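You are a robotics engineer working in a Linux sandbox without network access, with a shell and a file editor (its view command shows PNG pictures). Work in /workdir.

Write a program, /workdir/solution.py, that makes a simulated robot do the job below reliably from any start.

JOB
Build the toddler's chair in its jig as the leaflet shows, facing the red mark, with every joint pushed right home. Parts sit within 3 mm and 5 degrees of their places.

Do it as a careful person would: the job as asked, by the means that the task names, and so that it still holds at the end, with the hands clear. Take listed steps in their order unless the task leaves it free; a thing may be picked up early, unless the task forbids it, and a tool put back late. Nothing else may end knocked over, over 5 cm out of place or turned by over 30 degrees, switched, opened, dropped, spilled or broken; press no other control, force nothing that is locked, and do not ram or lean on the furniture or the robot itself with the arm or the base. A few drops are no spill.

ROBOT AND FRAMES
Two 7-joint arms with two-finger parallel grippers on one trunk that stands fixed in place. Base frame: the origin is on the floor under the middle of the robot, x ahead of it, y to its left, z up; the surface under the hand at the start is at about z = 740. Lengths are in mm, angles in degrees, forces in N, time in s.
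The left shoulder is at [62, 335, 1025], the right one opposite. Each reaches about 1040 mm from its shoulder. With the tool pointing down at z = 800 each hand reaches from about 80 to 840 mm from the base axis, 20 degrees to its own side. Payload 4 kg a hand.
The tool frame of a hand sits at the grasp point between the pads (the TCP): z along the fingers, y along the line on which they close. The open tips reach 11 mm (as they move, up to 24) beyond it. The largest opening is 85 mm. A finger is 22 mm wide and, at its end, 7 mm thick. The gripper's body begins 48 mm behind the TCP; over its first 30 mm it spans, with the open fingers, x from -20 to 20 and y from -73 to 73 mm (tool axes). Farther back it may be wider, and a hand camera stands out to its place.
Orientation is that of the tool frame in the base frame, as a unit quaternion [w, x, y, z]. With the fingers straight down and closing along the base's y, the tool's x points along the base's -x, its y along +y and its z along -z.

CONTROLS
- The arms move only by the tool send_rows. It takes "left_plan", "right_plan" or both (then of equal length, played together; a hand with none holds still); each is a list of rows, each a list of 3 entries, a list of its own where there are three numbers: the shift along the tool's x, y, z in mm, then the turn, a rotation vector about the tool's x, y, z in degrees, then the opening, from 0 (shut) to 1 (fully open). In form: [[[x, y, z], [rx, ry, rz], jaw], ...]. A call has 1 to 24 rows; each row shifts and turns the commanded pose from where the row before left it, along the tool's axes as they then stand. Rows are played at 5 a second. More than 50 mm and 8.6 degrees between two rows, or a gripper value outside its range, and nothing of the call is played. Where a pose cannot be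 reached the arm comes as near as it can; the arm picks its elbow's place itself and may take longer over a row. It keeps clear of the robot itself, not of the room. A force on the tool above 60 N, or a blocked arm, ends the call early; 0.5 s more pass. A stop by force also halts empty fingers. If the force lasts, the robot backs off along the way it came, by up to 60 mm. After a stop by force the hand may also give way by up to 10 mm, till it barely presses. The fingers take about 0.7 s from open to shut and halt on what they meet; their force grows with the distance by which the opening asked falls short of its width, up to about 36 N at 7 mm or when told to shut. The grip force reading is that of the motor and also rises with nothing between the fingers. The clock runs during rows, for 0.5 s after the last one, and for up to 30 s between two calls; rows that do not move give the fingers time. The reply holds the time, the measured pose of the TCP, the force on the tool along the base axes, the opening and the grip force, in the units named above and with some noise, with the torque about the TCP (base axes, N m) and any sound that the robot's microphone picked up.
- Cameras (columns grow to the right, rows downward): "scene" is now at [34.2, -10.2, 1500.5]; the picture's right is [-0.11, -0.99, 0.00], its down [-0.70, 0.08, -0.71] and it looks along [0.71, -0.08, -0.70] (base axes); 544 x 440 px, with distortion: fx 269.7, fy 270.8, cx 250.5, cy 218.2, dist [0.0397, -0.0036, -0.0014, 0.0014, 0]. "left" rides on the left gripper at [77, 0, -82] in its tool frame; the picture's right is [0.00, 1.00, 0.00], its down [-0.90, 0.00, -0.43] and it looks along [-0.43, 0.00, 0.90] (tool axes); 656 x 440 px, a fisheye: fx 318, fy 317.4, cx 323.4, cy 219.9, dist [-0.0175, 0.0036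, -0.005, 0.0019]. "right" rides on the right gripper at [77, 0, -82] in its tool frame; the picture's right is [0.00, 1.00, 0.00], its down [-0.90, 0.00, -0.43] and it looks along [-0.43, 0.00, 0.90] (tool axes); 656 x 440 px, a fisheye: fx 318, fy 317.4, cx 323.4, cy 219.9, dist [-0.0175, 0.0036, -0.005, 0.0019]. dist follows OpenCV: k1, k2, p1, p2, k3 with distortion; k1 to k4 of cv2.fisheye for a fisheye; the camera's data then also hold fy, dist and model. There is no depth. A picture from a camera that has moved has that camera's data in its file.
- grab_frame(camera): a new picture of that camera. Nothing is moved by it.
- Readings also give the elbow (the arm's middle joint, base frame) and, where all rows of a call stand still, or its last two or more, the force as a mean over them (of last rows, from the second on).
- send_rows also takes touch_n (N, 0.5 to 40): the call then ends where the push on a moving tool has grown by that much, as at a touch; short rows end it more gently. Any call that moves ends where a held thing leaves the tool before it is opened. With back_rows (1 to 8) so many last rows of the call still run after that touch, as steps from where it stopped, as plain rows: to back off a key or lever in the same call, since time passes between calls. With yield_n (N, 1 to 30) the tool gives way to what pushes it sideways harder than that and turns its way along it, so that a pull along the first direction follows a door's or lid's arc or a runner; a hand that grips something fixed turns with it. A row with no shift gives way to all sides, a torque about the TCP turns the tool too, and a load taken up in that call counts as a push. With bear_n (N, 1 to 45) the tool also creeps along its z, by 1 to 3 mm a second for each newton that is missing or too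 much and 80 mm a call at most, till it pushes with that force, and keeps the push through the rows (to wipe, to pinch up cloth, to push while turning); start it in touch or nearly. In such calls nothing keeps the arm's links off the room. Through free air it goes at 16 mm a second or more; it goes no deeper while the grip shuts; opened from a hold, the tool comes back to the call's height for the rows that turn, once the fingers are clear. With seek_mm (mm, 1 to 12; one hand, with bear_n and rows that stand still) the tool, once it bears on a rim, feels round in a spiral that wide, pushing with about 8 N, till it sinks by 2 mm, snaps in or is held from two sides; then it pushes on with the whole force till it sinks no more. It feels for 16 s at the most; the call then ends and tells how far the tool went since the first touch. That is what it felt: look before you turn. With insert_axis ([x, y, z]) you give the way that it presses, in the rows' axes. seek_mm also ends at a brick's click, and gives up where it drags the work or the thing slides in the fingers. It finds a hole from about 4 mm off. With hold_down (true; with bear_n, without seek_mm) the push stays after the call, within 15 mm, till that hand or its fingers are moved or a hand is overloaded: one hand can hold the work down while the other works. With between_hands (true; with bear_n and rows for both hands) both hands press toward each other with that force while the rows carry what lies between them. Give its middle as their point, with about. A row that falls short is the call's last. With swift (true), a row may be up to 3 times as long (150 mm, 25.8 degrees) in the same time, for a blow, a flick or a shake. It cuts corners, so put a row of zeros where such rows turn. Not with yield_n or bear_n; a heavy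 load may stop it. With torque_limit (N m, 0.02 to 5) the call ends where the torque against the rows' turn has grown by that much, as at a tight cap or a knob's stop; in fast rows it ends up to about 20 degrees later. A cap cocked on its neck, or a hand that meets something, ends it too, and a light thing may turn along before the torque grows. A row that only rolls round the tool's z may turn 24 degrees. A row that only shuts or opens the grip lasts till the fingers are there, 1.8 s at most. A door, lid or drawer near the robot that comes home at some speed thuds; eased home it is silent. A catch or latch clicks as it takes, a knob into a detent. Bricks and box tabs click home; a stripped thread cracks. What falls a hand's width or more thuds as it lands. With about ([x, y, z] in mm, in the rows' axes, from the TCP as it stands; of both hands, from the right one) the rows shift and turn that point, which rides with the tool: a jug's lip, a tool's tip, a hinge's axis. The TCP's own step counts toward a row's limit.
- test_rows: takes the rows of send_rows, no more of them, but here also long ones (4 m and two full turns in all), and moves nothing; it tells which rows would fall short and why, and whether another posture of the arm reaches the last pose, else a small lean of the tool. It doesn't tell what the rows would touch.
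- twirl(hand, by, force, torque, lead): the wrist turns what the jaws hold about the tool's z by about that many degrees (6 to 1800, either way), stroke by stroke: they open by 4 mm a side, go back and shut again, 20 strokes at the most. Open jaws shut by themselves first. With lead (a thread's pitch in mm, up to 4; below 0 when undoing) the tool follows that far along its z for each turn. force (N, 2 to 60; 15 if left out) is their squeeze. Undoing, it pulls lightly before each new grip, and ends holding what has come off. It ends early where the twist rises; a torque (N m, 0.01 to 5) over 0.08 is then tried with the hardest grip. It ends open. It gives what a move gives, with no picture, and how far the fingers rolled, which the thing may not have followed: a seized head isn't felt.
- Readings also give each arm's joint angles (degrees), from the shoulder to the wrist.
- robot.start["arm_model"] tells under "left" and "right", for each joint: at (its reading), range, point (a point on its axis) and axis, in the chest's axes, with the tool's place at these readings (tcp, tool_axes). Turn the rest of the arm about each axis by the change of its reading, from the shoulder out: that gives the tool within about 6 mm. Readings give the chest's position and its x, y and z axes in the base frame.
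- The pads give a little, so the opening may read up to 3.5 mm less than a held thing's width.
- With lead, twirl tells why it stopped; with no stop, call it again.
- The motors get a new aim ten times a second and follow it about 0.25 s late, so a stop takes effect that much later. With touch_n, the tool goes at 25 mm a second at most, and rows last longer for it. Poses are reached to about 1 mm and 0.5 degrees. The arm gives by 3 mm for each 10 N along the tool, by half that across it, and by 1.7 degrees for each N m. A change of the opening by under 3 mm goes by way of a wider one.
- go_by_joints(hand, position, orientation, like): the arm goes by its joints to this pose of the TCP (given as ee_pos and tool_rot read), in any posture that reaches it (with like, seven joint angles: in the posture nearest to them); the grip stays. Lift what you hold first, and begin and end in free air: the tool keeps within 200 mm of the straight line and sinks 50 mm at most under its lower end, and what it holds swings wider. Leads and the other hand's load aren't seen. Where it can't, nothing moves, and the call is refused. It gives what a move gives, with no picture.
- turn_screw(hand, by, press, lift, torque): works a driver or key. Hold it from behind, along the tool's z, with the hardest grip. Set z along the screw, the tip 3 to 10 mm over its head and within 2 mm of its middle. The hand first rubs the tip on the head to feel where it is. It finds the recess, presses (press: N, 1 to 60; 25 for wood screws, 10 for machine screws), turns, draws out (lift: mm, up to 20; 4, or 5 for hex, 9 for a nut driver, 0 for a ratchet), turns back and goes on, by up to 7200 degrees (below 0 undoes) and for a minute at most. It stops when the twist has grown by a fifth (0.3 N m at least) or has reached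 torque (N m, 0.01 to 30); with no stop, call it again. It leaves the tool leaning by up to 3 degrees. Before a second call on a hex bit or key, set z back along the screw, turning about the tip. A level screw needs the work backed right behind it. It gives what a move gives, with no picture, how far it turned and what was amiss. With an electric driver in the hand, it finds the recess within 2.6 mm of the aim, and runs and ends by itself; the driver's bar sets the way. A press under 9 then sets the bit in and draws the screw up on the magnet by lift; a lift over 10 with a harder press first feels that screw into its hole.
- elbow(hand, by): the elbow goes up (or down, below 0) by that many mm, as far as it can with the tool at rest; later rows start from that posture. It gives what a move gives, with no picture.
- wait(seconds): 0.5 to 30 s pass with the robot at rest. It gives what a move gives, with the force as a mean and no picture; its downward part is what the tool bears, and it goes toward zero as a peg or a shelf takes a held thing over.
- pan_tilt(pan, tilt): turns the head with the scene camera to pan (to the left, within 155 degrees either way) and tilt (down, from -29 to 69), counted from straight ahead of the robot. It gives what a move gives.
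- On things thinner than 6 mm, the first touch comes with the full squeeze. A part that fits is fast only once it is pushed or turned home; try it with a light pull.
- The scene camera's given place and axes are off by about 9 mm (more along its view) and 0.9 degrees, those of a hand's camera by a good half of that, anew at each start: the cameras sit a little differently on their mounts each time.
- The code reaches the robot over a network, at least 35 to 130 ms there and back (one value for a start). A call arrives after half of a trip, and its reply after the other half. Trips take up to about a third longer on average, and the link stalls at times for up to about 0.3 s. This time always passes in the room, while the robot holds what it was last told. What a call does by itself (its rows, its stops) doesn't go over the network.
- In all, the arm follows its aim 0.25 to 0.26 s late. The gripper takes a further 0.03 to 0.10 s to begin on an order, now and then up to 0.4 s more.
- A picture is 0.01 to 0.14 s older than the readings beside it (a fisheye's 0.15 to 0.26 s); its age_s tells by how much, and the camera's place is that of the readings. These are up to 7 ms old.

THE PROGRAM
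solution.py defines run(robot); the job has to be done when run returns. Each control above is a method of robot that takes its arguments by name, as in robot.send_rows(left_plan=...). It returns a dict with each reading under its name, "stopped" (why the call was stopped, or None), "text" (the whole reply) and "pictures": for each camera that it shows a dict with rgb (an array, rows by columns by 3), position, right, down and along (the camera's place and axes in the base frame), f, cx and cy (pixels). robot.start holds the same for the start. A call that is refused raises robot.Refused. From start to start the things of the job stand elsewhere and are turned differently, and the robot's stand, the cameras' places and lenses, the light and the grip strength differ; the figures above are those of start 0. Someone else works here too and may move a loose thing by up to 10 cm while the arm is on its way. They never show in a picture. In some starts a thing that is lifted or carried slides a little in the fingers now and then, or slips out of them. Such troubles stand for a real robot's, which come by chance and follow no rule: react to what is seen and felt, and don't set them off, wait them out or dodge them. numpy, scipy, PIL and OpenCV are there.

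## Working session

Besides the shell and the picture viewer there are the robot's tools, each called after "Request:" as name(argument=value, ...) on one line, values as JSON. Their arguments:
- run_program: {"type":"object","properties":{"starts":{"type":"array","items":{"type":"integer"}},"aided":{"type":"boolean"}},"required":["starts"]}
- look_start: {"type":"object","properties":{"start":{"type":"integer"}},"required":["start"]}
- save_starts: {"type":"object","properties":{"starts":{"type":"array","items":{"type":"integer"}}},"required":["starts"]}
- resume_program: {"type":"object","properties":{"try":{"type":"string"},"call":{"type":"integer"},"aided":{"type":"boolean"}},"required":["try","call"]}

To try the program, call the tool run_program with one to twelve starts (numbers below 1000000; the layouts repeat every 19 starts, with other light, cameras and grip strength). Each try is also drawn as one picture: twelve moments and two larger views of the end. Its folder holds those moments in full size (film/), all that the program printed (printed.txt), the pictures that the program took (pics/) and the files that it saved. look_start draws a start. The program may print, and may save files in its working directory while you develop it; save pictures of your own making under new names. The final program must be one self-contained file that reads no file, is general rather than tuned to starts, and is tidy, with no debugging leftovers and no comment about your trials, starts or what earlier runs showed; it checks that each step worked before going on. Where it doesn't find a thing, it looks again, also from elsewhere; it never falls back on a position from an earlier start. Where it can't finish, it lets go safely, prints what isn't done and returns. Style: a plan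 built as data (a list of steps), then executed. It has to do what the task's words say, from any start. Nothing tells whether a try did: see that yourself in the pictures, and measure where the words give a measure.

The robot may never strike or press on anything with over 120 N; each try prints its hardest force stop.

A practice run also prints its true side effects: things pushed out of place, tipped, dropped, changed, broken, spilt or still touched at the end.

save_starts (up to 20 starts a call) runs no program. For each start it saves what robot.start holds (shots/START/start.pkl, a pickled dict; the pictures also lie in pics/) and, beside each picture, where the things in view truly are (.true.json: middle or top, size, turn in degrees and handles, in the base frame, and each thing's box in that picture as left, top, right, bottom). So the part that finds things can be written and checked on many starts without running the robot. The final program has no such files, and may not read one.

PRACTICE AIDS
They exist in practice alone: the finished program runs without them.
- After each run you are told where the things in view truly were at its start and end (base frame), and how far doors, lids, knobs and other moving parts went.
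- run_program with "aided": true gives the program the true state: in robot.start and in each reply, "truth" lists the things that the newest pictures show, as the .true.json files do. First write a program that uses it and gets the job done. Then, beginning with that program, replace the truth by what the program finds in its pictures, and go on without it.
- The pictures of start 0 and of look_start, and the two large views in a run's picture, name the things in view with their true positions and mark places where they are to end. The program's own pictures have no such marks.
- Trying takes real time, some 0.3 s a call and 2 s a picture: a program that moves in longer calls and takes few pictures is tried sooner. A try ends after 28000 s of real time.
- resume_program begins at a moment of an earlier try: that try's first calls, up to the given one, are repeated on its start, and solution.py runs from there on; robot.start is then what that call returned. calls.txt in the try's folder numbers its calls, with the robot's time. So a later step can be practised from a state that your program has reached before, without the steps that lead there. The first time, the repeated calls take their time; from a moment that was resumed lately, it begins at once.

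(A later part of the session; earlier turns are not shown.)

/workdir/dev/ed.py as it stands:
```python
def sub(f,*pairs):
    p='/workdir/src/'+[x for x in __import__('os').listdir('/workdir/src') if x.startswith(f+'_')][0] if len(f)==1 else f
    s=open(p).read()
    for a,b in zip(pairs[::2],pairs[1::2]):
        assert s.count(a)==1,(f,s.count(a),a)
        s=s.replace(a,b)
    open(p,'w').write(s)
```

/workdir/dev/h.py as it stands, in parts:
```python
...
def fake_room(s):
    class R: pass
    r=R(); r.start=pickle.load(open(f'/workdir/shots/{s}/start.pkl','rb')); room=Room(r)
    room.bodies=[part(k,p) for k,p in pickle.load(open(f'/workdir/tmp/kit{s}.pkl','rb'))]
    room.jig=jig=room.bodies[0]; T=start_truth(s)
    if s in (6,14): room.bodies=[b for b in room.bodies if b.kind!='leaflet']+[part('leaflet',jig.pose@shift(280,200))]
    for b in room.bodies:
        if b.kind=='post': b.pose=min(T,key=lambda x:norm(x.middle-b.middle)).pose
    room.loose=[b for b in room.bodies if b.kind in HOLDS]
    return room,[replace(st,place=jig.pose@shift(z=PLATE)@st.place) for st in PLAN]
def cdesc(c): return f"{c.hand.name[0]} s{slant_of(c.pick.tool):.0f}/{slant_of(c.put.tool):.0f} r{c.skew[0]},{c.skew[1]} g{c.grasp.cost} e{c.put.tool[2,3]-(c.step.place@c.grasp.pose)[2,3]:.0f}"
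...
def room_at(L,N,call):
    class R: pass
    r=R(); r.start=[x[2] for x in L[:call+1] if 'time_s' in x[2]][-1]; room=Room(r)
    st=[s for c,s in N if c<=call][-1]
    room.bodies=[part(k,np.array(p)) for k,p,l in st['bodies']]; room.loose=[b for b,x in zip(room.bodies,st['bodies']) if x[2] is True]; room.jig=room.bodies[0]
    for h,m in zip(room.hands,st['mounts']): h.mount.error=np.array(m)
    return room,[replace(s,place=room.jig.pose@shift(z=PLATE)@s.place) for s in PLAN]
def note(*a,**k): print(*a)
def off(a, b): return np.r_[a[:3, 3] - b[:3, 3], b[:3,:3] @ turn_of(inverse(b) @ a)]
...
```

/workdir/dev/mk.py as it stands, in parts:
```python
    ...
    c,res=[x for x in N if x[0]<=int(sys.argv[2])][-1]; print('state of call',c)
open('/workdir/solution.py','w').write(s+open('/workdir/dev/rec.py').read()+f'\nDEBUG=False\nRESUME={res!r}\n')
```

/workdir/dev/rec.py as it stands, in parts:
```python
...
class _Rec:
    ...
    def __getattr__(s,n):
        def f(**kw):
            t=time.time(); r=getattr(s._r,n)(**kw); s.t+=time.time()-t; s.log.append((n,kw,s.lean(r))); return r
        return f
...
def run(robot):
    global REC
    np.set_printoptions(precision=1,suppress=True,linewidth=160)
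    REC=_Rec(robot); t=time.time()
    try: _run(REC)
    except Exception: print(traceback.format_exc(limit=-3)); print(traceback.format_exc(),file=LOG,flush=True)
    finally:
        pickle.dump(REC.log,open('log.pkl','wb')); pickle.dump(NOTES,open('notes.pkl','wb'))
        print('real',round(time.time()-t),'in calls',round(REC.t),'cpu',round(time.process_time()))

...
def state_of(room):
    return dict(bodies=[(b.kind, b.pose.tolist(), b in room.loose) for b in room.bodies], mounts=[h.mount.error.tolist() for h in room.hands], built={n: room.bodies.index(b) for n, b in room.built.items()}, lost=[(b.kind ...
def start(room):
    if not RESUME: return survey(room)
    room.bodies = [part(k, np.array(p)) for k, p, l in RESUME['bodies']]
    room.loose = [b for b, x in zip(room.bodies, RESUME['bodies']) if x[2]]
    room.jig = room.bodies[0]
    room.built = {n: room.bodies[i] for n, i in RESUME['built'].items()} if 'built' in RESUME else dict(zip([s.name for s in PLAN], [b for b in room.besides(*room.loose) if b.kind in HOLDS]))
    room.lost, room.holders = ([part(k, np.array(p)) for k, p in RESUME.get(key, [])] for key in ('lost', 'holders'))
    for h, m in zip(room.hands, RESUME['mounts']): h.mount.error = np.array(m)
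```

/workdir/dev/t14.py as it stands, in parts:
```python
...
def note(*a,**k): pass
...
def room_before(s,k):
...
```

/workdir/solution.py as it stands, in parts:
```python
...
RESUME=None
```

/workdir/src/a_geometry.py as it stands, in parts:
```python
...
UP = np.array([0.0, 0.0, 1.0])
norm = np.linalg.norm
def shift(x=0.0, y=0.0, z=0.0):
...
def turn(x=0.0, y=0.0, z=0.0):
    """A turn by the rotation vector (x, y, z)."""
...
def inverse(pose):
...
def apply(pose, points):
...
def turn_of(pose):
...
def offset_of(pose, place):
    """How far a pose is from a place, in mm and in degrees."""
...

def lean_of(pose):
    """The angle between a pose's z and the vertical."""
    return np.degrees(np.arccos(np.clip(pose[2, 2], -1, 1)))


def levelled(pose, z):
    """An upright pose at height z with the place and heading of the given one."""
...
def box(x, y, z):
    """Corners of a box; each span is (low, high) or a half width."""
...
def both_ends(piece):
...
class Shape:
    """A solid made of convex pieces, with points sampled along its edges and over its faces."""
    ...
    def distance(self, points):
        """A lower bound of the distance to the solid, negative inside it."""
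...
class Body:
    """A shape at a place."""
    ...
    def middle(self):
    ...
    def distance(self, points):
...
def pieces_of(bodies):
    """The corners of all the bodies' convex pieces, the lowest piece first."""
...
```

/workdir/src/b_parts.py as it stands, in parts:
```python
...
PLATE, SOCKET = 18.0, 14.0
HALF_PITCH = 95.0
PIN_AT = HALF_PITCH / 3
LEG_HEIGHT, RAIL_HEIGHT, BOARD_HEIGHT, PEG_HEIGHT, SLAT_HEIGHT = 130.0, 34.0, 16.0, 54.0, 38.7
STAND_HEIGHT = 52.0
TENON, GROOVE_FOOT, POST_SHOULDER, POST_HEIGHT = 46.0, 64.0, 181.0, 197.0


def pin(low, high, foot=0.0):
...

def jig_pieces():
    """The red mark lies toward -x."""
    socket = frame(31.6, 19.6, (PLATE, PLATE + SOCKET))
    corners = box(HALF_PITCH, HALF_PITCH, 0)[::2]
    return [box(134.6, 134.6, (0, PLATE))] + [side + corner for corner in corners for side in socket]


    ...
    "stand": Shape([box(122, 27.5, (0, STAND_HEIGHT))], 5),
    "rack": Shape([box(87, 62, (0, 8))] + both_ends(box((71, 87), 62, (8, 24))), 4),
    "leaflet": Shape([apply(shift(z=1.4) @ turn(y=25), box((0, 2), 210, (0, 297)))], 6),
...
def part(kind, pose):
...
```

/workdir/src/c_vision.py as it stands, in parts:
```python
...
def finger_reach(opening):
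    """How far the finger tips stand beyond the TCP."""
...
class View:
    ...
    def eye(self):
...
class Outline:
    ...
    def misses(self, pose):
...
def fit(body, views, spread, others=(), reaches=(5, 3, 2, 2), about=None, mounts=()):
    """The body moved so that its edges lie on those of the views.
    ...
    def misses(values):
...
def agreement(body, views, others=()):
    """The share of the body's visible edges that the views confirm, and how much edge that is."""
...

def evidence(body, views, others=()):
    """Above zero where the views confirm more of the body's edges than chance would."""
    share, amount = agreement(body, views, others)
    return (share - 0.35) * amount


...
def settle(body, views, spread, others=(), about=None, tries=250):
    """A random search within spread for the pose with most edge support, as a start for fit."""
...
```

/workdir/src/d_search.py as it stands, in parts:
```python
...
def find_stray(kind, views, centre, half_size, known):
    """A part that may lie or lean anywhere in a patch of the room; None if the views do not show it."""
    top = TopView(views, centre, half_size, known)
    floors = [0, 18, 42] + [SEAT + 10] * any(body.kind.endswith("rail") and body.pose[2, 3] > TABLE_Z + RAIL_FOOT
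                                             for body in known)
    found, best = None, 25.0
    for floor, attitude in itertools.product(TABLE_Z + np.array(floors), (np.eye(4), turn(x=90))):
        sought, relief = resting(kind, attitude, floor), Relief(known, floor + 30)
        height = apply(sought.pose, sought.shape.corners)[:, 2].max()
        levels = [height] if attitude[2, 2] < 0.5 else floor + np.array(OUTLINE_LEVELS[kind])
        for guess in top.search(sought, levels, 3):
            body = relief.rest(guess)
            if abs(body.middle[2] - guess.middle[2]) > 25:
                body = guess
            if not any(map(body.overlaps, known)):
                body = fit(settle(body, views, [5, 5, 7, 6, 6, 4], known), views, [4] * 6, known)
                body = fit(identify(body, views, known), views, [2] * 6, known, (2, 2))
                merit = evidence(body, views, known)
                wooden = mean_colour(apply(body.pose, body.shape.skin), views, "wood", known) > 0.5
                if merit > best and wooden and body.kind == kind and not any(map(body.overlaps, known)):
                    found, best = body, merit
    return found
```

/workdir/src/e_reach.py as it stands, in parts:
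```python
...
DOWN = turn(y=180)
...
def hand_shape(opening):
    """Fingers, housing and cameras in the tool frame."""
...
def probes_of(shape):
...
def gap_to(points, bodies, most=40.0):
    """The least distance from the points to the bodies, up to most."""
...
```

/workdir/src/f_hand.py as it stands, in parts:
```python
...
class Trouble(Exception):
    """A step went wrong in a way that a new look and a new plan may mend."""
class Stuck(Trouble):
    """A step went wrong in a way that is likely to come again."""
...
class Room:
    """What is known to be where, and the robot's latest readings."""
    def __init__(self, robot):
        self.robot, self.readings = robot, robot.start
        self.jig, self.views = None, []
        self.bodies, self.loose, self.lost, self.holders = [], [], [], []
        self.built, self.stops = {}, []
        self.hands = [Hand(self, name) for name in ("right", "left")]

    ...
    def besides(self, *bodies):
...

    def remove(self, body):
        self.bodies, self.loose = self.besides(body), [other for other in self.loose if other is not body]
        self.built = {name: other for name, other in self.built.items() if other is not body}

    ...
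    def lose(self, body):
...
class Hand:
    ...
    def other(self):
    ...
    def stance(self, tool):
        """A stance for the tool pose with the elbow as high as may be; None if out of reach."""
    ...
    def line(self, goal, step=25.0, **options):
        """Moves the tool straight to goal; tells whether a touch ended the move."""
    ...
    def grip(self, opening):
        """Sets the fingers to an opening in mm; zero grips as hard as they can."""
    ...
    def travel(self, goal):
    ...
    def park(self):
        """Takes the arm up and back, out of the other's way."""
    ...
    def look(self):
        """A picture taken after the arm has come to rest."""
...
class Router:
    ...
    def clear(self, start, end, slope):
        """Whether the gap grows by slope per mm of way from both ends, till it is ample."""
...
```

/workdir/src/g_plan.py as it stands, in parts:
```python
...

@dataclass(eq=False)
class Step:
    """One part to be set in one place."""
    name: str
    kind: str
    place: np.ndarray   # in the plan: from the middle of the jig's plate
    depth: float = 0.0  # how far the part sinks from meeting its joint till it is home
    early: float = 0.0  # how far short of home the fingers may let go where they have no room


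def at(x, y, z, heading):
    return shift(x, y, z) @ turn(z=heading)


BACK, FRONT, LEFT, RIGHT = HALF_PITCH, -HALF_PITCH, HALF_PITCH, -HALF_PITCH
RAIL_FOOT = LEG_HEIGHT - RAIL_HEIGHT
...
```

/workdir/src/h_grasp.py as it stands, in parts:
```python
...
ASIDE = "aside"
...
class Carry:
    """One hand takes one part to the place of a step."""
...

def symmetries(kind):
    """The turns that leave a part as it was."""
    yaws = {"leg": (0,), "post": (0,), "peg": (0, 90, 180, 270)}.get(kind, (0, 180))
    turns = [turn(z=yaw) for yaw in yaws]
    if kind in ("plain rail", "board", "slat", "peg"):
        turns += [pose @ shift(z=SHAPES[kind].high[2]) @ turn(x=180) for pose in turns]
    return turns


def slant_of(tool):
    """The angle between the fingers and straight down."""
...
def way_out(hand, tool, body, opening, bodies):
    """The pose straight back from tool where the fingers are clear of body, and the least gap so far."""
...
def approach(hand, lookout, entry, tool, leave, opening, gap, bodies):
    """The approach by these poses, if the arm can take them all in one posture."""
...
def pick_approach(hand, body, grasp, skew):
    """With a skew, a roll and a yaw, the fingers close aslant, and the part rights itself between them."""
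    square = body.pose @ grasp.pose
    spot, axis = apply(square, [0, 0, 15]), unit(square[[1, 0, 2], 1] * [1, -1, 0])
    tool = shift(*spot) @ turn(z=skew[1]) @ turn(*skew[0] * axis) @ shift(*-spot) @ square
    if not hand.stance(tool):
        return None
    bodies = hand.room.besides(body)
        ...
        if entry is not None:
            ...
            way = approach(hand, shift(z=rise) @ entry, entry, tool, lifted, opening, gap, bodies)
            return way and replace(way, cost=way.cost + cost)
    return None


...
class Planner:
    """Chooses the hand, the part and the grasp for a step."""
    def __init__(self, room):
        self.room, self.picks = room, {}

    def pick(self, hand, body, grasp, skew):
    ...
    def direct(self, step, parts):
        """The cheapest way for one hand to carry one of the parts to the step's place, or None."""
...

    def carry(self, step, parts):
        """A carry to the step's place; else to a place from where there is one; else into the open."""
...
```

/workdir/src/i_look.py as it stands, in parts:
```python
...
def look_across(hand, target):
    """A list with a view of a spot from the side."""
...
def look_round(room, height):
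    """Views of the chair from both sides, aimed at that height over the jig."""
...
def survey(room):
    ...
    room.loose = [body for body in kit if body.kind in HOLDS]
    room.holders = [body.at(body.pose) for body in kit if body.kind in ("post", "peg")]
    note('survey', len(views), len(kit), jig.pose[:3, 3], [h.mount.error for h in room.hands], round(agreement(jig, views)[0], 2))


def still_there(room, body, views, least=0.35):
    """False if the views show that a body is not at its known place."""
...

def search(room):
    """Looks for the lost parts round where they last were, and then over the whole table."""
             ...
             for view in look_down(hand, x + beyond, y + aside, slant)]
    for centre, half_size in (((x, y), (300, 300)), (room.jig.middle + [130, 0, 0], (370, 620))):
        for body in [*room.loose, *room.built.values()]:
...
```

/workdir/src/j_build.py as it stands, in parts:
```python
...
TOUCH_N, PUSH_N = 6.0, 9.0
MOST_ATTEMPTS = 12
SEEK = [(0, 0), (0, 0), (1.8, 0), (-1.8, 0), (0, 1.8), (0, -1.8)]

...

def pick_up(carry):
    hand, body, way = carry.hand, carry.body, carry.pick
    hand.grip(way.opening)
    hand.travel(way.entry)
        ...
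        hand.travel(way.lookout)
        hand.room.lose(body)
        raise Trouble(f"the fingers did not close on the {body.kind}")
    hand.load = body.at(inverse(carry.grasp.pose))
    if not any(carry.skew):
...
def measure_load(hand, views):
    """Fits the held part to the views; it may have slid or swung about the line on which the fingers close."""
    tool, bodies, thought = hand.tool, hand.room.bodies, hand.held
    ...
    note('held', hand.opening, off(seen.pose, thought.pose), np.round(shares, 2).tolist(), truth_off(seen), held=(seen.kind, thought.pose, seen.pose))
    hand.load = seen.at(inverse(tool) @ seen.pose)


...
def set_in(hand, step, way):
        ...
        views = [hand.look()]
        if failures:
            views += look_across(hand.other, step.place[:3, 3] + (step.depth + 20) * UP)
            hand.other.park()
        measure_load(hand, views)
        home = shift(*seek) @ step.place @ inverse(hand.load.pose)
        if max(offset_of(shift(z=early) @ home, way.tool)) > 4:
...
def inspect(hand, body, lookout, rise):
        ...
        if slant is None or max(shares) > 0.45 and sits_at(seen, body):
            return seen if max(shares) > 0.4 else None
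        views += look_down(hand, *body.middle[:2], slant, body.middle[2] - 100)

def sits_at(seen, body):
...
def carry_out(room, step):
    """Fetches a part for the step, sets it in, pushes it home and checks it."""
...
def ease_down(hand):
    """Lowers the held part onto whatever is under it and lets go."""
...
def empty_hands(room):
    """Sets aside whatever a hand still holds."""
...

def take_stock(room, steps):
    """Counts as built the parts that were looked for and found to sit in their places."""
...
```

View /workdir/tmp/a.png

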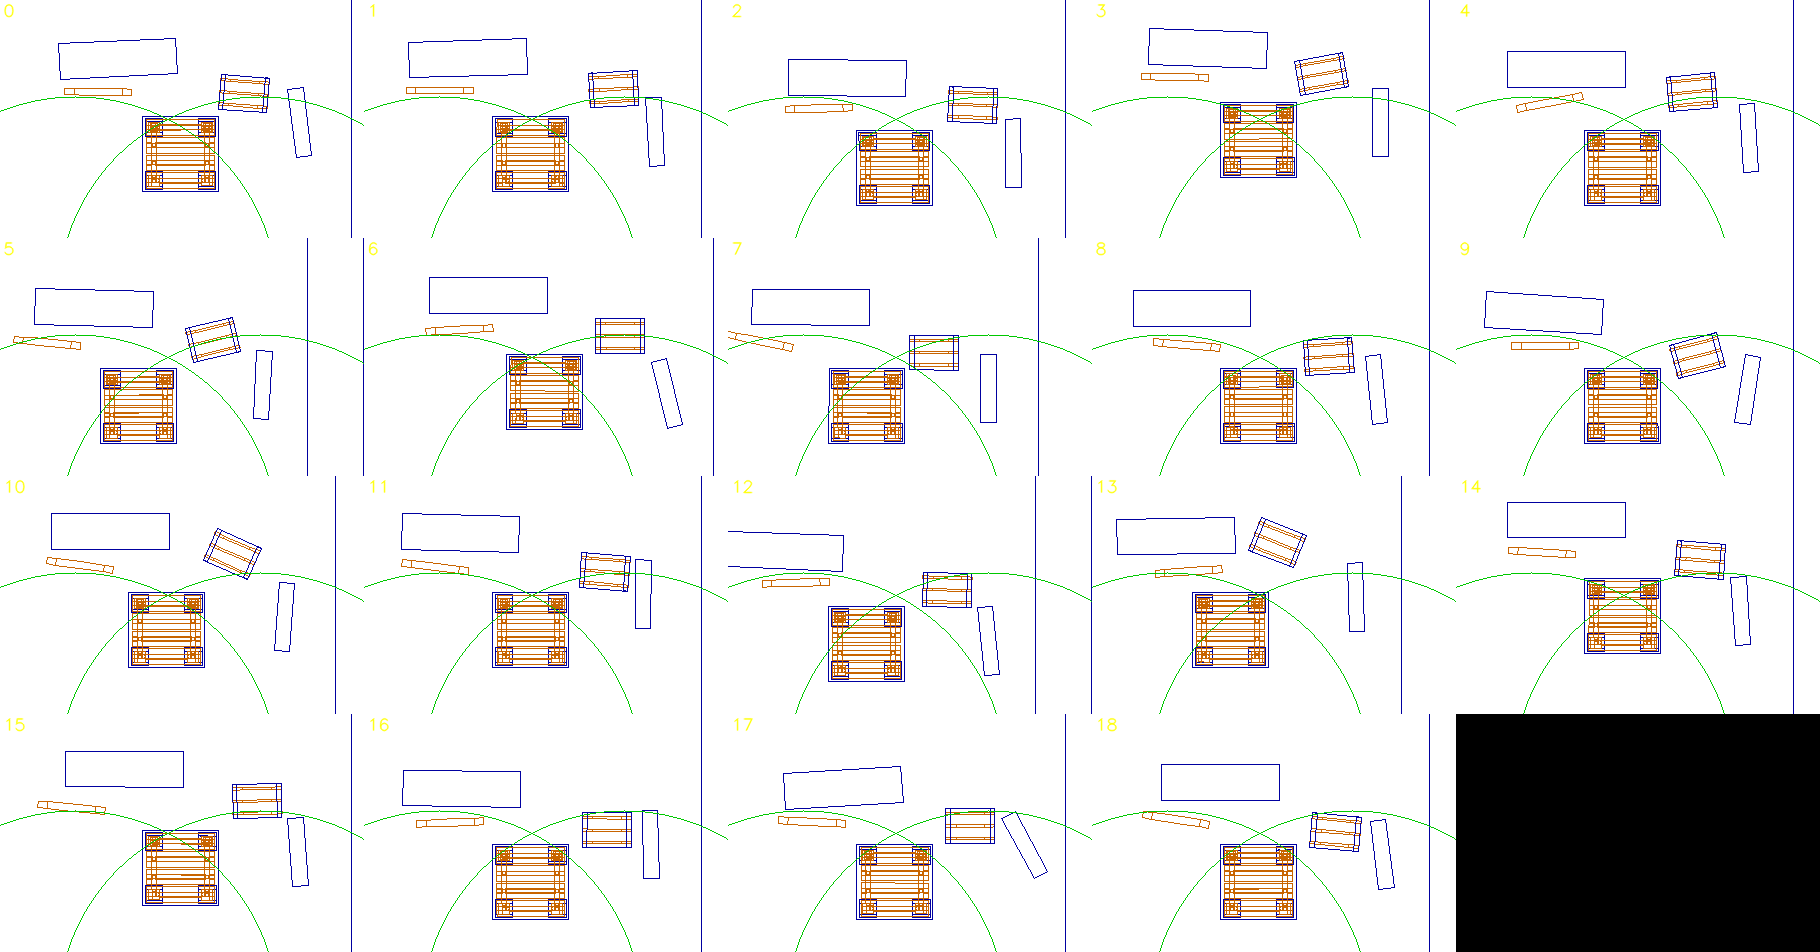

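```bash
cd /workdir; export OMP_NUM_THREADS=1; python - <<'EOF'
exec(open('dev/ed.py').read())
sub('b','''    "rack": Shape([box(87, 62, (0, 8))] + both_ends(box((71, 87), 62, (8, 24))), 4),''','''    "rack": Shape(rack_pieces(), 4),''',
'''def jig_pieces():''','''def rack_pieces():
    """Two walls with three slots each, on a base."""
    teeth = [box((71, 87), y, (8, 24)) for y in ((-62, -48.5), (-39.5, -4.5), (4.5, 39.5), (48.5, 62))]
    return [box(87, 62, (0, 8))] + [piece for tooth in teeth for piece in both_ends(tooth)]


def jig_pieces():''','''TENON, GROOVE_FOOT, POST_SHOULDER, POST_HEIGHT = 46.0, 64.0, 181.0, 197.0
''','''TENON, GROOVE_FOOT, POST_SHOULDER, POST_HEIGHT = 46.0, 64.0, 181.0, 197.0
RAIL_FOOT, SEAT = LEG_HEIGHT - RAIL_HEIGHT, LEG_HEIGHT + BOARD_HEIGHT
''')
import os
os.remove('src/g_plan.py')
sub('h','''@dataclass(eq=False)
class Grasp:''','''@dataclass(eq=False)
class Step:
    """One part to be set in one place."""
    name: str
    kind: str
    place: np.ndarray   # in the plan: from the middle of the jig's plate
    depth: float        # how far the part sinks from meeting its joint till it is home
    early: float = 0.0  # how far short of home the fingers may let go where they have no room

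    def in_jig(self, jig):
        return replace(self, place=jig.pose @ shift(z=PLATE) @ self.place)


@dataclass(eq=False)
class Grasp:''','''def symmetries(kind):''','''def rack_grasps():
    """Grasps on the ends of the rack's walls, with the fingers slanting toward the slats."""
    for slant, yaw, wall, flip in itertools.product((30, 20, 40, 50, 60, 70), (0, 180), (79, -79), (90, 270)):
        height = 10 + min(11 * np.tan(np.radians(slant)), 22 * np.sin(np.radians(slant)))
        tips = turn(z=yaw) @ shift(wall, -51, height) @ turn(x=slant) @ shift(y=-11)
        yield Grasp(tips @ turn(z=flip) @ DOWN @ shift(z=-finger_reach(16)), 16)


def symmetries(kind):''','''    def carry(self, step, parts):''','''    def slide(self, rack, move):
        """A carry that slides the rack over the table by move, or None."""
        room = self.room
        group = room.group_of(rack)
        others = room.besides(*group)
        points = np.vstack([apply(body.pose, probes_of(body.shape)) for body in group])
        if gap_to(apply(move, points), others, 10) < min(8.0, gap_to(points, others, 10)):
            return None
        for (i, grasp), hand in itertools.product(enumerate(self.rack_grasps), room.hands):
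            pick = self.pick(hand, rack, grasp, (0, 0))
            put = pick and approach(hand, *(move @ pose for pose in (pick.lookout.tool, pick.entry.tool, pick.tool, pick.entry.tool)),
                                    pick.opening, 10, others)
            if put and abs(put.entry.joints - pick.entry.joints).max() < 70:
                held = np.vstack([apply(inverse(pick.tool), points), probes_of(hand_shape(round(pick.opening)))])
                gaps = [gap_to(apply(partway(pick.tool, put.tool, share), held), others, 5) for share in np.linspace(0, 1, 15)]
                if min(gaps) > min(gaps[0], gaps[-1]) - 1 and gap_to(apply(put.exit, held[len(points):]), others, 5) > 3 < gaps[-1]:
                    return Carry(hand, rack, grasp, (0, 0), pick, Step(ASIDE, "rack", move @ rack.pose, 0), put)
        return None

    def slide_near(self, rack, step):
        """The least slide of the rack that brings all its slats well within reach for the step, or None."""
        group = self.room.group_of(rack)
        poses, pivot = [body.pose for body in group], shift(*rack.middle)
        options = itertools.product(range(-20, -240, -20), range(-120, 121, 15), (0, -12, 12, -24))
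        for x, y, yaw in sorted(options, key=lambda option: norm(np.multiply(option, [1, 1, 3]))):
            move = pivot @ shift(x, y) @ turn(z=yaw) @ inverse(pivot)
            carry = self.slide(rack, move)
            if carry:
                for body, pose in zip(group, poses):
                    body.pose = shift(25) @ move @ pose
                reached = all(self.direct(step, [slat]) for slat in group[1:])
                for body, pose in zip(group, poses):
                    body.pose = pose
                if reached:
                    return carry
        return None

    def carry(self, step, parts):''','''        self.room, self.picks = room, {}
''','''        self.room, self.picks, self.rack_grasps = room, {}, list(rack_grasps())
''')
sub('a','''def lean_of(pose):''','''def partway(start, goal, share):
    """The pose at that share of a straight move."""
    return shift(*(goal[:3, 3] - start[:3, 3]) * share) @ start @ turn(*turn_of(inverse(start) @ goal) * share)


def lean_of(pose):''')
sub('f','''    def remove(self, body):''','''    def group_of(self, holder):
        """The rack or the stand, and the parts that stand in it, the farthest first."""
        held = [body for body in self.loose if lean_of(body.pose) < 5 and holder.distance(body.pose[:3, 3]) < 3]
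        return [holder, *sorted(held, key=lambda body: -body.middle[0])]

    def remove(self, body):''')
EOF
cat > dev/t15.py <<'EOF'
__name__='x'
exec(open('dev/t14.py').read())
ims=[]
for s in map(int,sys.argv[1:]):
    room,steps=room_before(s,16); rack=[b for b in room.bodies if b.kind=='rack'][0]; t=time.time()
    c=Planner(room).slide_near(rack,steps[16])
    if not c: print(s,'NONE',time.time()-t); continue
    move=c.step.place@inverse(rack.pose); print(s,off(c.step.place,rack.pose)[[0,1,5]],cdesc(c),round(time.time()-t),end=' ')
    g=room.group_of(rack)
    for b in g: b.pose=move@b.pose
    print([cdesc(Planner(room).direct(steps[16+i],[b])) for i,b in enumerate(g[:0:-1])],end=' ')
    for b in g[1:]: room.remove(b)
    back=Planner(room).slide(rack,inverse(move)); print('back',back and cdesc(back),flush=True)
EOF
python - <<'EOF'
exec(open('/workdir/dev/ed.py').read())
s=open('/workdir/src/j_build.py').read()
i=s.index('def take_stock(')
s=s[:i]+'''def slide_rack(room, carry):
    """Grips the rack by a wall, slides it over the table and looks where it has got to."""
    hand, rack = carry.hand, carry.body
    note('== rack', rack.middle, cdesc(carry), off(carry.step.place, rack.pose), state=state_of(room))
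    hand.other.park()
    hand.travel(carry.pick.lookout)
    hand.grip(85)
    if max(follow_holder(room, rack, [hand.look()])) > 3:
        raise Trouble("the rack does not stand as it was last seen")
    carry.pick.tool = rack.pose @ carry.grasp.pose
    take_hold(carry)
    start = hand.tool
    hand.line(shift(z=1.5) @ carry.put.tool, 5, touch_n=15)
    for body in room.group_of(rack):
        body.pose = levelled(hand.tool @ inverse(start) @ body.pose, body.pose[2, 3])
    hand.grip(carry.put.opening)
    hand.line(hand.aim @ inverse(carry.put.tool) @ carry.put.exit, 10)
    hand.travel(carry.put.lookout)
    hand.grip(85)
    follow_holder(room, rack, [hand.look()])
    if max(offset_of(rack.pose, carry.step.place)) > 15:
        raise Trouble("the rack has not come all the way")


def draw_rack_near(room):
    """A slat that is gripped aslant wedges in the rack, so a rack too far off for a square grip is drawn nearer."""
    planner, step = Planner(room), next(step for step in parts_of_plan(room) if step.kind == "slat")
    if room.rack and not all(planner.direct(step, [slat]) for slat in room.group_of(room.rack)[1:]):
        carry = planner.slide_near(room.rack, step)
        if not carry:
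            raise Stuck("no hand can draw the rack near")
        slide_rack(room, carry)


def put_rack_back(room):
    if room.rack and max(offset_of(room.rack.pose, room.rack_home)) > 15:
        planner = Planner(room)
        moves = (partway(room.rack.pose, room.rack_home, share) @ inverse(room.rack.pose) for share in (1, 0.9, 0.7, 0.5))
        carry = next(filter(None, (planner.slide(room.rack, move) for move in moves)), None)
        if not carry:
            raise Stuck("no hand can put the rack back")
        slide_rack(room, carry)


def take_stock(room):
    """Counts as built the parts that were looked for and found to sit in their places."""
    for step, body in itertools.product(parts_of_plan(room), list(room.loose)):
        if step.name not in room.built and body.kind == step.kind and body in room.loose:
            if any(sits_at(body, body.at(step.place @ symmetry)) for symmetry in symmetries(step.kind)):
                room.loose.remove(body)
                room.built[step.name] = body


def check_chair(room):
    """Looks the chair over; a part that is no longer in its place counts as lost."""
    views = look_round(room, SEAT)
    note('final', [(b.kind[:2], *np.round(agreement(b, views, room.besides(b)), 2).tolist()) for b in room.built.values()])
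    for body in list(room.built.values()):
        if not still_there(room, body, views, 0.2):
            room.lose(body)
    if room.lost:
        raise Stuck(f"a {room.lost[0].kind} is no longer in its place")


'''
open('/workdir/src/j_build.py','w').write(s)
open('/workdir/src/k_plan.py','w').write('''# ---------------------------------------------------------------------------- the plan

Chore = collections.namedtuple("Chore", "name action")

BACK, FRONT, LEFT, RIGHT = HALF_PITCH, -HALF_PITCH, HALF_PITCH, -HALF_PITCH
POST_FOOT = SEAT - TENON
SLAT_FEET = {name: GROOVE_FOOT + i * SLAT_HEIGHT for i, name in enumerate(("lowest", "middle", "highest"))}
MOST_ATTEMPTS = 14


def at(x, y, z, heading):
    return shift(x, y, z) @ turn(z=heading)


PLAN = [
    Chore("finding the kit", lambda room: start(room)),
    Step("back left leg", "leg", at(BACK, LEFT, 0, 180), SOCKET),
    Step("back right leg", "leg", at(BACK, RIGHT, 0, 90), SOCKET),
    Step("front left leg", "leg", at(FRONT, LEFT, 0, 270), SOCKET),
    Step("front right leg", "leg", at(FRONT, RIGHT, 0, 0), SOCKET),
    Step("back rail", "plain rail", at(BACK, 0, RAIL_FOOT, 90), RAIL_HEIGHT),
    Step("front rail", "plain rail", at(FRONT, 0, RAIL_FOOT, 90), RAIL_HEIGHT),
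    Step("left rail", "pinned rail", at(0, LEFT, RAIL_FOOT, 0), RAIL_HEIGHT),
    Step("right rail", "pinned rail", at(0, RIGHT, RAIL_FOOT, 0), RAIL_HEIGHT),
    Step("rear middle board", "board", at(PIN_AT, 0, LEG_HEIGHT, 90), BOARD_HEIGHT, 11),
    Step("front middle board", "board", at(-PIN_AT, 0, LEG_HEIGHT, 90), BOARD_HEIGHT, 11),
    Step("back board", "board", at(BACK, 0, LEG_HEIGHT, 90), BOARD_HEIGHT, 15),
    Step("front board", "board", at(FRONT, 0, LEG_HEIGHT, 90), BOARD_HEIGHT, 15),
    Step("left peg", "peg", at(FRONT, LEFT, RAIL_FOOT, 0), SEAT - RAIL_FOOT, 30),
    Step("right peg", "peg", at(FRONT, RIGHT, RAIL_FOOT, 0), SEAT - RAIL_FOOT, 30),
    Step("left post", "post", at(BACK, LEFT, POST_FOOT, 270), TENON),
    Step("right post", "post", at(BACK, RIGHT, POST_FOOT, 90), TENON),
    Chore("bringing the slats within reach", draw_rack_near),
    *(Step(f"{name} slat", "slat", at(BACK, 0, POST_FOOT + foot, 90), POST_HEIGHT - foot,
           POST_SHOULDER - foot - 20) for name, foot in SLAT_FEET.items()),
    Step("top rail", "top rail", at(BACK, 0, POST_FOOT + POST_SHOULDER, 90),
         POST_HEIGHT - POST_SHOULDER, 11),
    Chore("putting the rack back", put_rack_back),
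    Chore("looking the chair over", check_chair),
]


def parts_of_plan(room):
    return [step.in_jig(room.jig) for step in PLAN if isinstance(step, Step)]


def still_to_do(room):
    return [step for step in PLAN if step.name not in room.built and step.name not in room.done]


def work_on(room, step):
    """Clears up after what went wrong before, or else does the step."""
    empty_hands(room)
    if room.lost:
        search(room)
        take_stock(room)
    elif isinstance(step, Chore):
        step.action(room)
        room.done.add(step.name)
    else:
        carry_out(room, step.in_jig(room.jig))


def withdraw(room):
    """Lets go of everything and takes both hands clear."""
    with contextlib.suppress(Trouble):
        empty_hands(room)
    for hand in room.hands:
        with contextlib.suppress(Trouble):
            if hand.load:
                ease_down(hand)
            hand.park()


def run(robot):
    """Works on the first step that is not done, till all are or one has failed too often."""
    room, attempts = Room(robot), collections.Counter()
    while (steps := still_to_do(room)) and attempts[steps[0]] < MOST_ATTEMPTS:
        attempts[steps[0]] += 1
        try:
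            work_on(room, steps[0])
        except Trouble as trouble:
            note(f"TROUBLE {steps[0].name}: {trouble}", room.readings.get('heard') or '')
            attempts[steps[0]] += 3 * isinstance(trouble, Stuck)
            if isinstance(trouble, Slipped):
                room.lose(trouble.body)
    withdraw(room)
    print(f"Not done: {', '.join(step.name for step in steps)}." if steps else "The chair is built.")
''')
sub('j','''MOST_ATTEMPTS = 12
''','','''def pick_up(carry):
    hand, body, way = carry.hand, carry.body, carry.pick
''','''def take_hold(carry):
    """Closes the fingers on the body; where they meet something else, they draw back."""
    hand, body, way = carry.hand, carry.body, carry.pick
''','''        hand.room.lose(body)
        raise Trouble(f"the fingers did not close on the {body.kind}")
''','''        hand.room.misses.append(way.tool)
        if body in hand.room.loose:
            hand.room.lose(body)
        raise Trouble(f"the fingers did not close on the {body.kind}")


def pick_up(carry):
    hand, body, way = carry.hand, carry.body, carry.pick
    take_hold(carry)
''','''    """Fits the held part to the views; it may have slid or swung about the line on which the fingers close."""''',
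'''    """The held part as the views show it; it may have slid or swung about the line on which the fingers close."""''',
'''    hand.load = seen.at(inverse(tool) @ seen.pose)
''','''    return seen
''','''        if failures:
            views += look_across(hand.other, step.place[:3, 3] + (step.depth + 20) * UP)
            hand.other.park()
        measure_load(hand, views)
''','''        seen = measure_load(hand, views)
        if failures or max(np.divide(offset_of(seen.pose, hand.held.pose), [5, 2.5])) > 1:
            views += look_across(hand.other, seen.middle - 25 * UP)
            hand.other.park()
            seen = measure_load(hand, views)
        hand.load = seen.at(inverse(hand.tool) @ seen.pose)
''')
sub('f','''        self.jig, self.views = None, []
''','''        self.jig, self.rack, self.rack_home, self.views = None, None, None, []
''','''        self.built, self.stops = {}, []
''','''        self.built, self.done, self.stops, self.misses = {}, set(), [], []
''')
sub('h','''            return way and replace(way, cost=way.cost + cost)
''','''            missed = sum(max(offset_of(tool, miss)) < 20 for miss in hand.room.misses)
            return way and replace(way, cost=way.cost + cost + 8 * missed)
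''','''for (i, grasp), hand in itertools.product(enumerate(self.rack_grasps), room.hands)''','''for grasp, hand in itertools.product(self.rack_grasps, room.hands)''')
sub('i','''    room.holders = [body.at(body.pose) for body in kit if body.kind in ("post", "peg")]
''','''    room.holders = [body.at(body.pose) for body in kit if body.kind in ("post", "peg")]
    room.rack = next((body for body in kit if body.kind == "rack"), None)
    room.rack_home = room.rack and room.rack.pose
''','''def search(room):''','''def follow_holder(room, holder, views):
    """Moves the rack or the stand, with all that is in it, to where the views show it; returns how far."""
    group, start = room.group_of(holder), holder.pose
    others, whole = room.besides(*group), Body(holder.kind, Shape(pieces_of(group)), np.eye(4))
    options = [whole, settle(whole, views, [15, 15, 0, 0, 0, 12], others, tries=1000)]
    options = [fit(option, views, [2, 2, 0, 0, 0, 2], others) for option in options]
    seen = max(options, key=lambda option: evidence(option, views, others))
    note('holder', holder.kind, off(seen.pose @ start, start), np.round(agreement(seen, views, others), 2).tolist())
    if evidence(seen, views, others) > 25:
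        for body in group:
            body.pose = seen.pose @ body.pose
    return offset_of(holder.pose, start)


def search(room):''','''    for centre, half_size in (((x, y)''','''    if room.rack:
        follow_holder(room, room.rack, views)
    for centre, half_size in (((x, y)''')
sub('d','''    found, best = None, 25.0
    for floor''','''    found, best = None, 30.0
    for floor''','''                merit = evidence(body, views, known)
''','''                merit = evidence(body, views, known, 0.45)
''')
sub('c','''def evidence(body, views, others=()):''','''def evidence(body, views, others=(), chance=0.35):''','''(share - 0.35) * amount''','''(share - chance) * amount''')
sub('/workdir/dev/rec.py','''holders=[(b.kind, b.pose.tolist()) for b in room.holders])''','''holders=[(b.kind, b.pose.tolist()) for b in room.holders], rack_home=room.rack and room.rack_home.tolist())''',
'''    for h, m in zip(room.hands, RESUME['mounts'])''','''    room.rack = next(b for b in room.bodies if b.kind == 'rack'); room.rack_home = np.array(RESUME.get('rack_home', room.rack.pose))
    for h, m in zip(room.hands, RESUME['mounts'])''','''s.t+=time.time()-t; s.log''','''s.t+=time.time()-t; s.by[n]+=time.time()-t; s.log''','''s.t=0''','''s.t=0; s.by=collections.Counter()''',
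'''print('real',round(time.time()-t),'in calls',round(REC.t),'cpu',round(time.process_time()))''','''print('real',round(time.time()-t),{k:round(v) for k,v in REC.by.items()},'cpu',round(time.process_time()),file=LOG,flush=True)''')
s=open('/workdir/dev/h.py').read()
s=s.replace("[replace(st,place=jig.pose@shift(z=PLATE)@st.place) for st in PLAN]","parts_of_plan(room)").replace("[replace(s,place=room.jig.pose@shift(z=PLATE)@s.place) for s in PLAN]","parts_of_plan(room)")
s=s.replace("""    for h,m in zip(room.hands,st['mounts']): h.mount.error=np.array(m)
""","""    for h,m in zip(room.hands,st['mounts']): h.mount.error=np.array(m)
    room.built={n:room.bodies[i] for n,i in st.get('built',{}).items()}; room.holders=[part(k,np.array(p)) for k,p in st.get('holders',[])]; room.rack=next((b for b in room.bodies if b.kind=='rack'),None)
""")
open('/workdir/dev/h.py','w').write(s)
EOF
cd /workdir; (python dev/t15.py 0 1 2 3 4 5 > tmp/o1 2>&1 &  python dev/t15.py 6 10 11 13 14 15 > tmp/o2 2>&1; wait); cat tmp/o1 tmp/o2
```

```text
0 [-20.  30. -12.] r s20/20 r0,0 g0.0 e0 4 ['r s23/23 r0,0 g2 e32', 'r s23/23 r0,0 g2 e0', 'r s30/30 r0,0 g0 e0'] back r s20/20 r0,0 g0.0 e0
1 [-120.    0.    0.] r s60/60 r0,0 g0.0 e0 7 ['r s30/30 r0,0 g3 e32', 'r s30/30 r0,0 g1 e5', 'r s30/30 r0,0 g0 e0'] back r s60/60 r0,0 g0.0 e0
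2 [-40.   0.   0.] l s40/40 r0,0 g0.0 e0 2 ['r s15/15 r0,0 g1 e0', 'r s15/15 r0,0 g0 e0', 'r s15/15 r0,0 g0 e0'] back l s40/40 r0,0 g0.0 e0
3 [-120.  -30.  -24.] r s20/20 r0,0 g0.0 e0 8 ['r s45/45 r0,0 g1 e70', 'r s45/45 r0,0 g1 e32', 'r s45/45 r0,0 g1 e0'] back r s20/20 r0,0 g0.0 e0
4 [-20.   0. -24.] r s20/20 r0,0 g0.0 e0 5 ['r s15/15 r0,0 g1 e0', 'r s15/15 r0,0 g0 e0', 'r s22/22 r0,0 g0 e0'] back r s20/20 r0,0 g0.0 e0
5 [-60.   0. -12.] r s20/20 r0,0 g0.0 e0 9 ['r s22/22 r0,0 g2 e32', 'r s23/22 r0,0 g2 e0', 'r s30/30 r0,0 g0 e0'] back r s20/20 r0,0 g0.0 e0
6 NONE 0.47626161575317383
10 [-40.   0.   0.] r s30/30 r0,0 g0.0 e0 3 ['r s30/30 r0,0 g3 e32', 'r s30/30 r0,0 g1 e5', 'r s38/37 r0,0 g0 e0'] back r s30/30 r0,0 g0.0 e0
11 NONE 0.2870767116546631
13 NONE 0.31427526473999023
14 NONE 0.31233978271484375
15 [-120.  -15.    0.] r s60/60 r0,0 g0.0 e0 4 ['r s22/22 r0,0 g2 e32', 'r s22/22 r0,0 g2 e0', 'r s22/22 r0,0 g0 e0'] back r s60/60 r0,0 g0.0 e0
```

```bash
cd /workdir; export OMP_NUM_THREADS=1; python - <<'EOF'
__name__='x'
exec(open('dev/t14.py').read())
for s in (6,11,13,14,0):
    room,steps=room_before(s,16); rack=[b for b in room.bodies if b.kind=='rack'][0]; h=room.hands[0]
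    print(s,len(room.group_of(rack)))
    for g in rack_grasps():
        tool=rack.pose@g.pose
        if tool[0,2]<0 or tool[2,0]<0: continue
        pr=apply(tool,probes_of(hand_shape(23)))
        near=min(room.bodies,key=lambda b:gap_to(pr,[b]))
        print('  ',round(slant_of(tool)),tool[:3,3].round(),'stance',bool(h.stance(tool)),near.kind,round(gap_to(pr,[near]),1),'out',way_out(h,tool,rack,23,room.besides(rack))[0] is not None,'pick',bool(pick_approach(h,rack,g,(0,0))))
EOF
```

```text
6 4
   30 [ 707. -394.  772.] stance True stand -7.6 out False pick False
   30 [ 707. -236.  772.] stance True slat 2.9 out True pick False
   20 [ 710. -394.  773.] stance True stand -2.2 out False pick False
   20 [ 710. -236.  773.] stance True rack 2.3 out True pick False
   40 [ 705. -394.  771.] stance True stand -8.8 out False pick False
   40 [ 705. -236.  771.] stance True slat 2.9 out True pick False
   50 [ 703. -394.  770.] stance True stand -10.2 out False pick False
   50 [ 703. -236.  770.] stance True rack 1.1 out True pick False
   60 [ 703. -394.  772.] stance True stand -12.5 out False pick False
   60 [ 703. -236.  772.] stance True rack 2.0 out True pick False
   70 [ 703. -394.  769.] stance False stand -16.8 out False pick False
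   70 [ 703. -236.  769.] stance True rack 2.0 out True pick False
11 4
   30 [ 709. -332.  772.] stance True stand -5.3 out False pick False
   30 [ 722. -175.  772.] stance True leg -4.8 out False pick False
   20 [ 712. -333.  773.] stance True stand -4.2 out False pick False
   20 [ 725. -175.  773.] stance True leg -3.6 out False pick False
   40 [ 706. -332.  771.] stance True stand -7.9 out False pick False
   40 [ 719. -175.  771.] stance True leg -5.5 out False pick False
   50 [ 705. -332.  770.] stance True stand -10.2 out False pick False
   50 [ 718. -175.  770.] stance True leg -5.7 out False pick False
   60 [ 704. -332.  772.] stance True stand -12.5 out False pick False
   60 [ 717. -175.  772.] stance True leg -5.7 out False pick False
   70 [ 704. -332.  769.] stance False stand -18.5 out False pick False
   70 [ 717. -175.  769.] stance True leg -5.7 out False pick False
13 4
   30 [ 795. -109.  772.] stance True rack 2.9 out True pick False
   30 [852.  38. 772.] stance False rack 2.9 out False pick False
   20 [ 797. -110.  773.] stance True rack 2.3 out True pick False
   20 [855.  37. 773.] stance False rack 2.3 out False pick False
   40 [ 792. -108.  771.] stance True rack 3.1 out True pick False
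   40 [850.  39. 771.] stance False board -3.4 out False pick False
   50 [ 791. -108.  770.] stance True board -2.0 out False pick False
   50 [849.  39. 770.] stance True plain rail -8.7 out False pick False
   60 [ 790. -107.  772.] stance True board -1.2 out False pick False
   60 [848.  40. 772.] stance True plain rail -8.3 out False pick False
   70 [ 790. -107.  769.] stance True board -3.2 out False pick False
   70 [848.  40. 769.] stance True plain rail -8.7 out False pick False
14 4
   30 [ 751. -345.  772.] stance True stand -3.3 out False pick False
   30 [ 764. -187.  772.] stance True rack 2.9 out True pick False
   20 [ 754. -345.  773.] stance True stand -3.0 out False pick False
   20 [ 767. -188.  773.] stance True rack 2.3 out True pick False
   40 [ 748. -345.  771.] stance True stand -4.9 out False pick False
   40 [ 761. -187.  771.] stance True slat 3.0 out True pick False
   50 [ 747. -344.  770.] stance True stand -6.8 out False pick False
   50 [ 760. -187.  770.] stance True rack 1.1 out True pick False
   60 [ 746. -344.  772.] stance True stand -9.1 out False pick False
   60 [ 759. -187.  772.] stance True rack 2.0 out True pick False
   70 [ 746. -344.  769.] stance False stand -15.6 out False pick False
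   70 [ 759. -187.  769.] stance True jig 1.2 out True pick False
0 4
   30 [ 717. -345.  772.] stance True rack 2.9 out True pick False
   30 [ 729. -187.  772.] stance True leg -15.2 out False pick False
   20 [ 720. -345.  773.] stance True rack 2.3 out True pick True
   20 [ 732. -187.  773.] stance True post -8.9 out False pick False
   40 [ 715. -345.  771.] stance True slat 3.1 out True pick False
   40 [ 727. -187.  771.] stance True leg -13.1 out False pick False
   50 [ 713. -344.  770.] stance True rack 1.1 out True pick False
   50 [ 725. -187.  770.] stance True leg -15.3 out False pick False
   60 [ 712. -344.  772.] stance False rack 2.0 out True pick False
   60 [ 724. -187.  772.] stance True leg -10.9 out False pick False
   70 [ 712. -344.  769.] stance False rack 2.0 out False pick False
   70 [ 724. -187.  769.] stance True pinned rail -8.9 out False pick False
```

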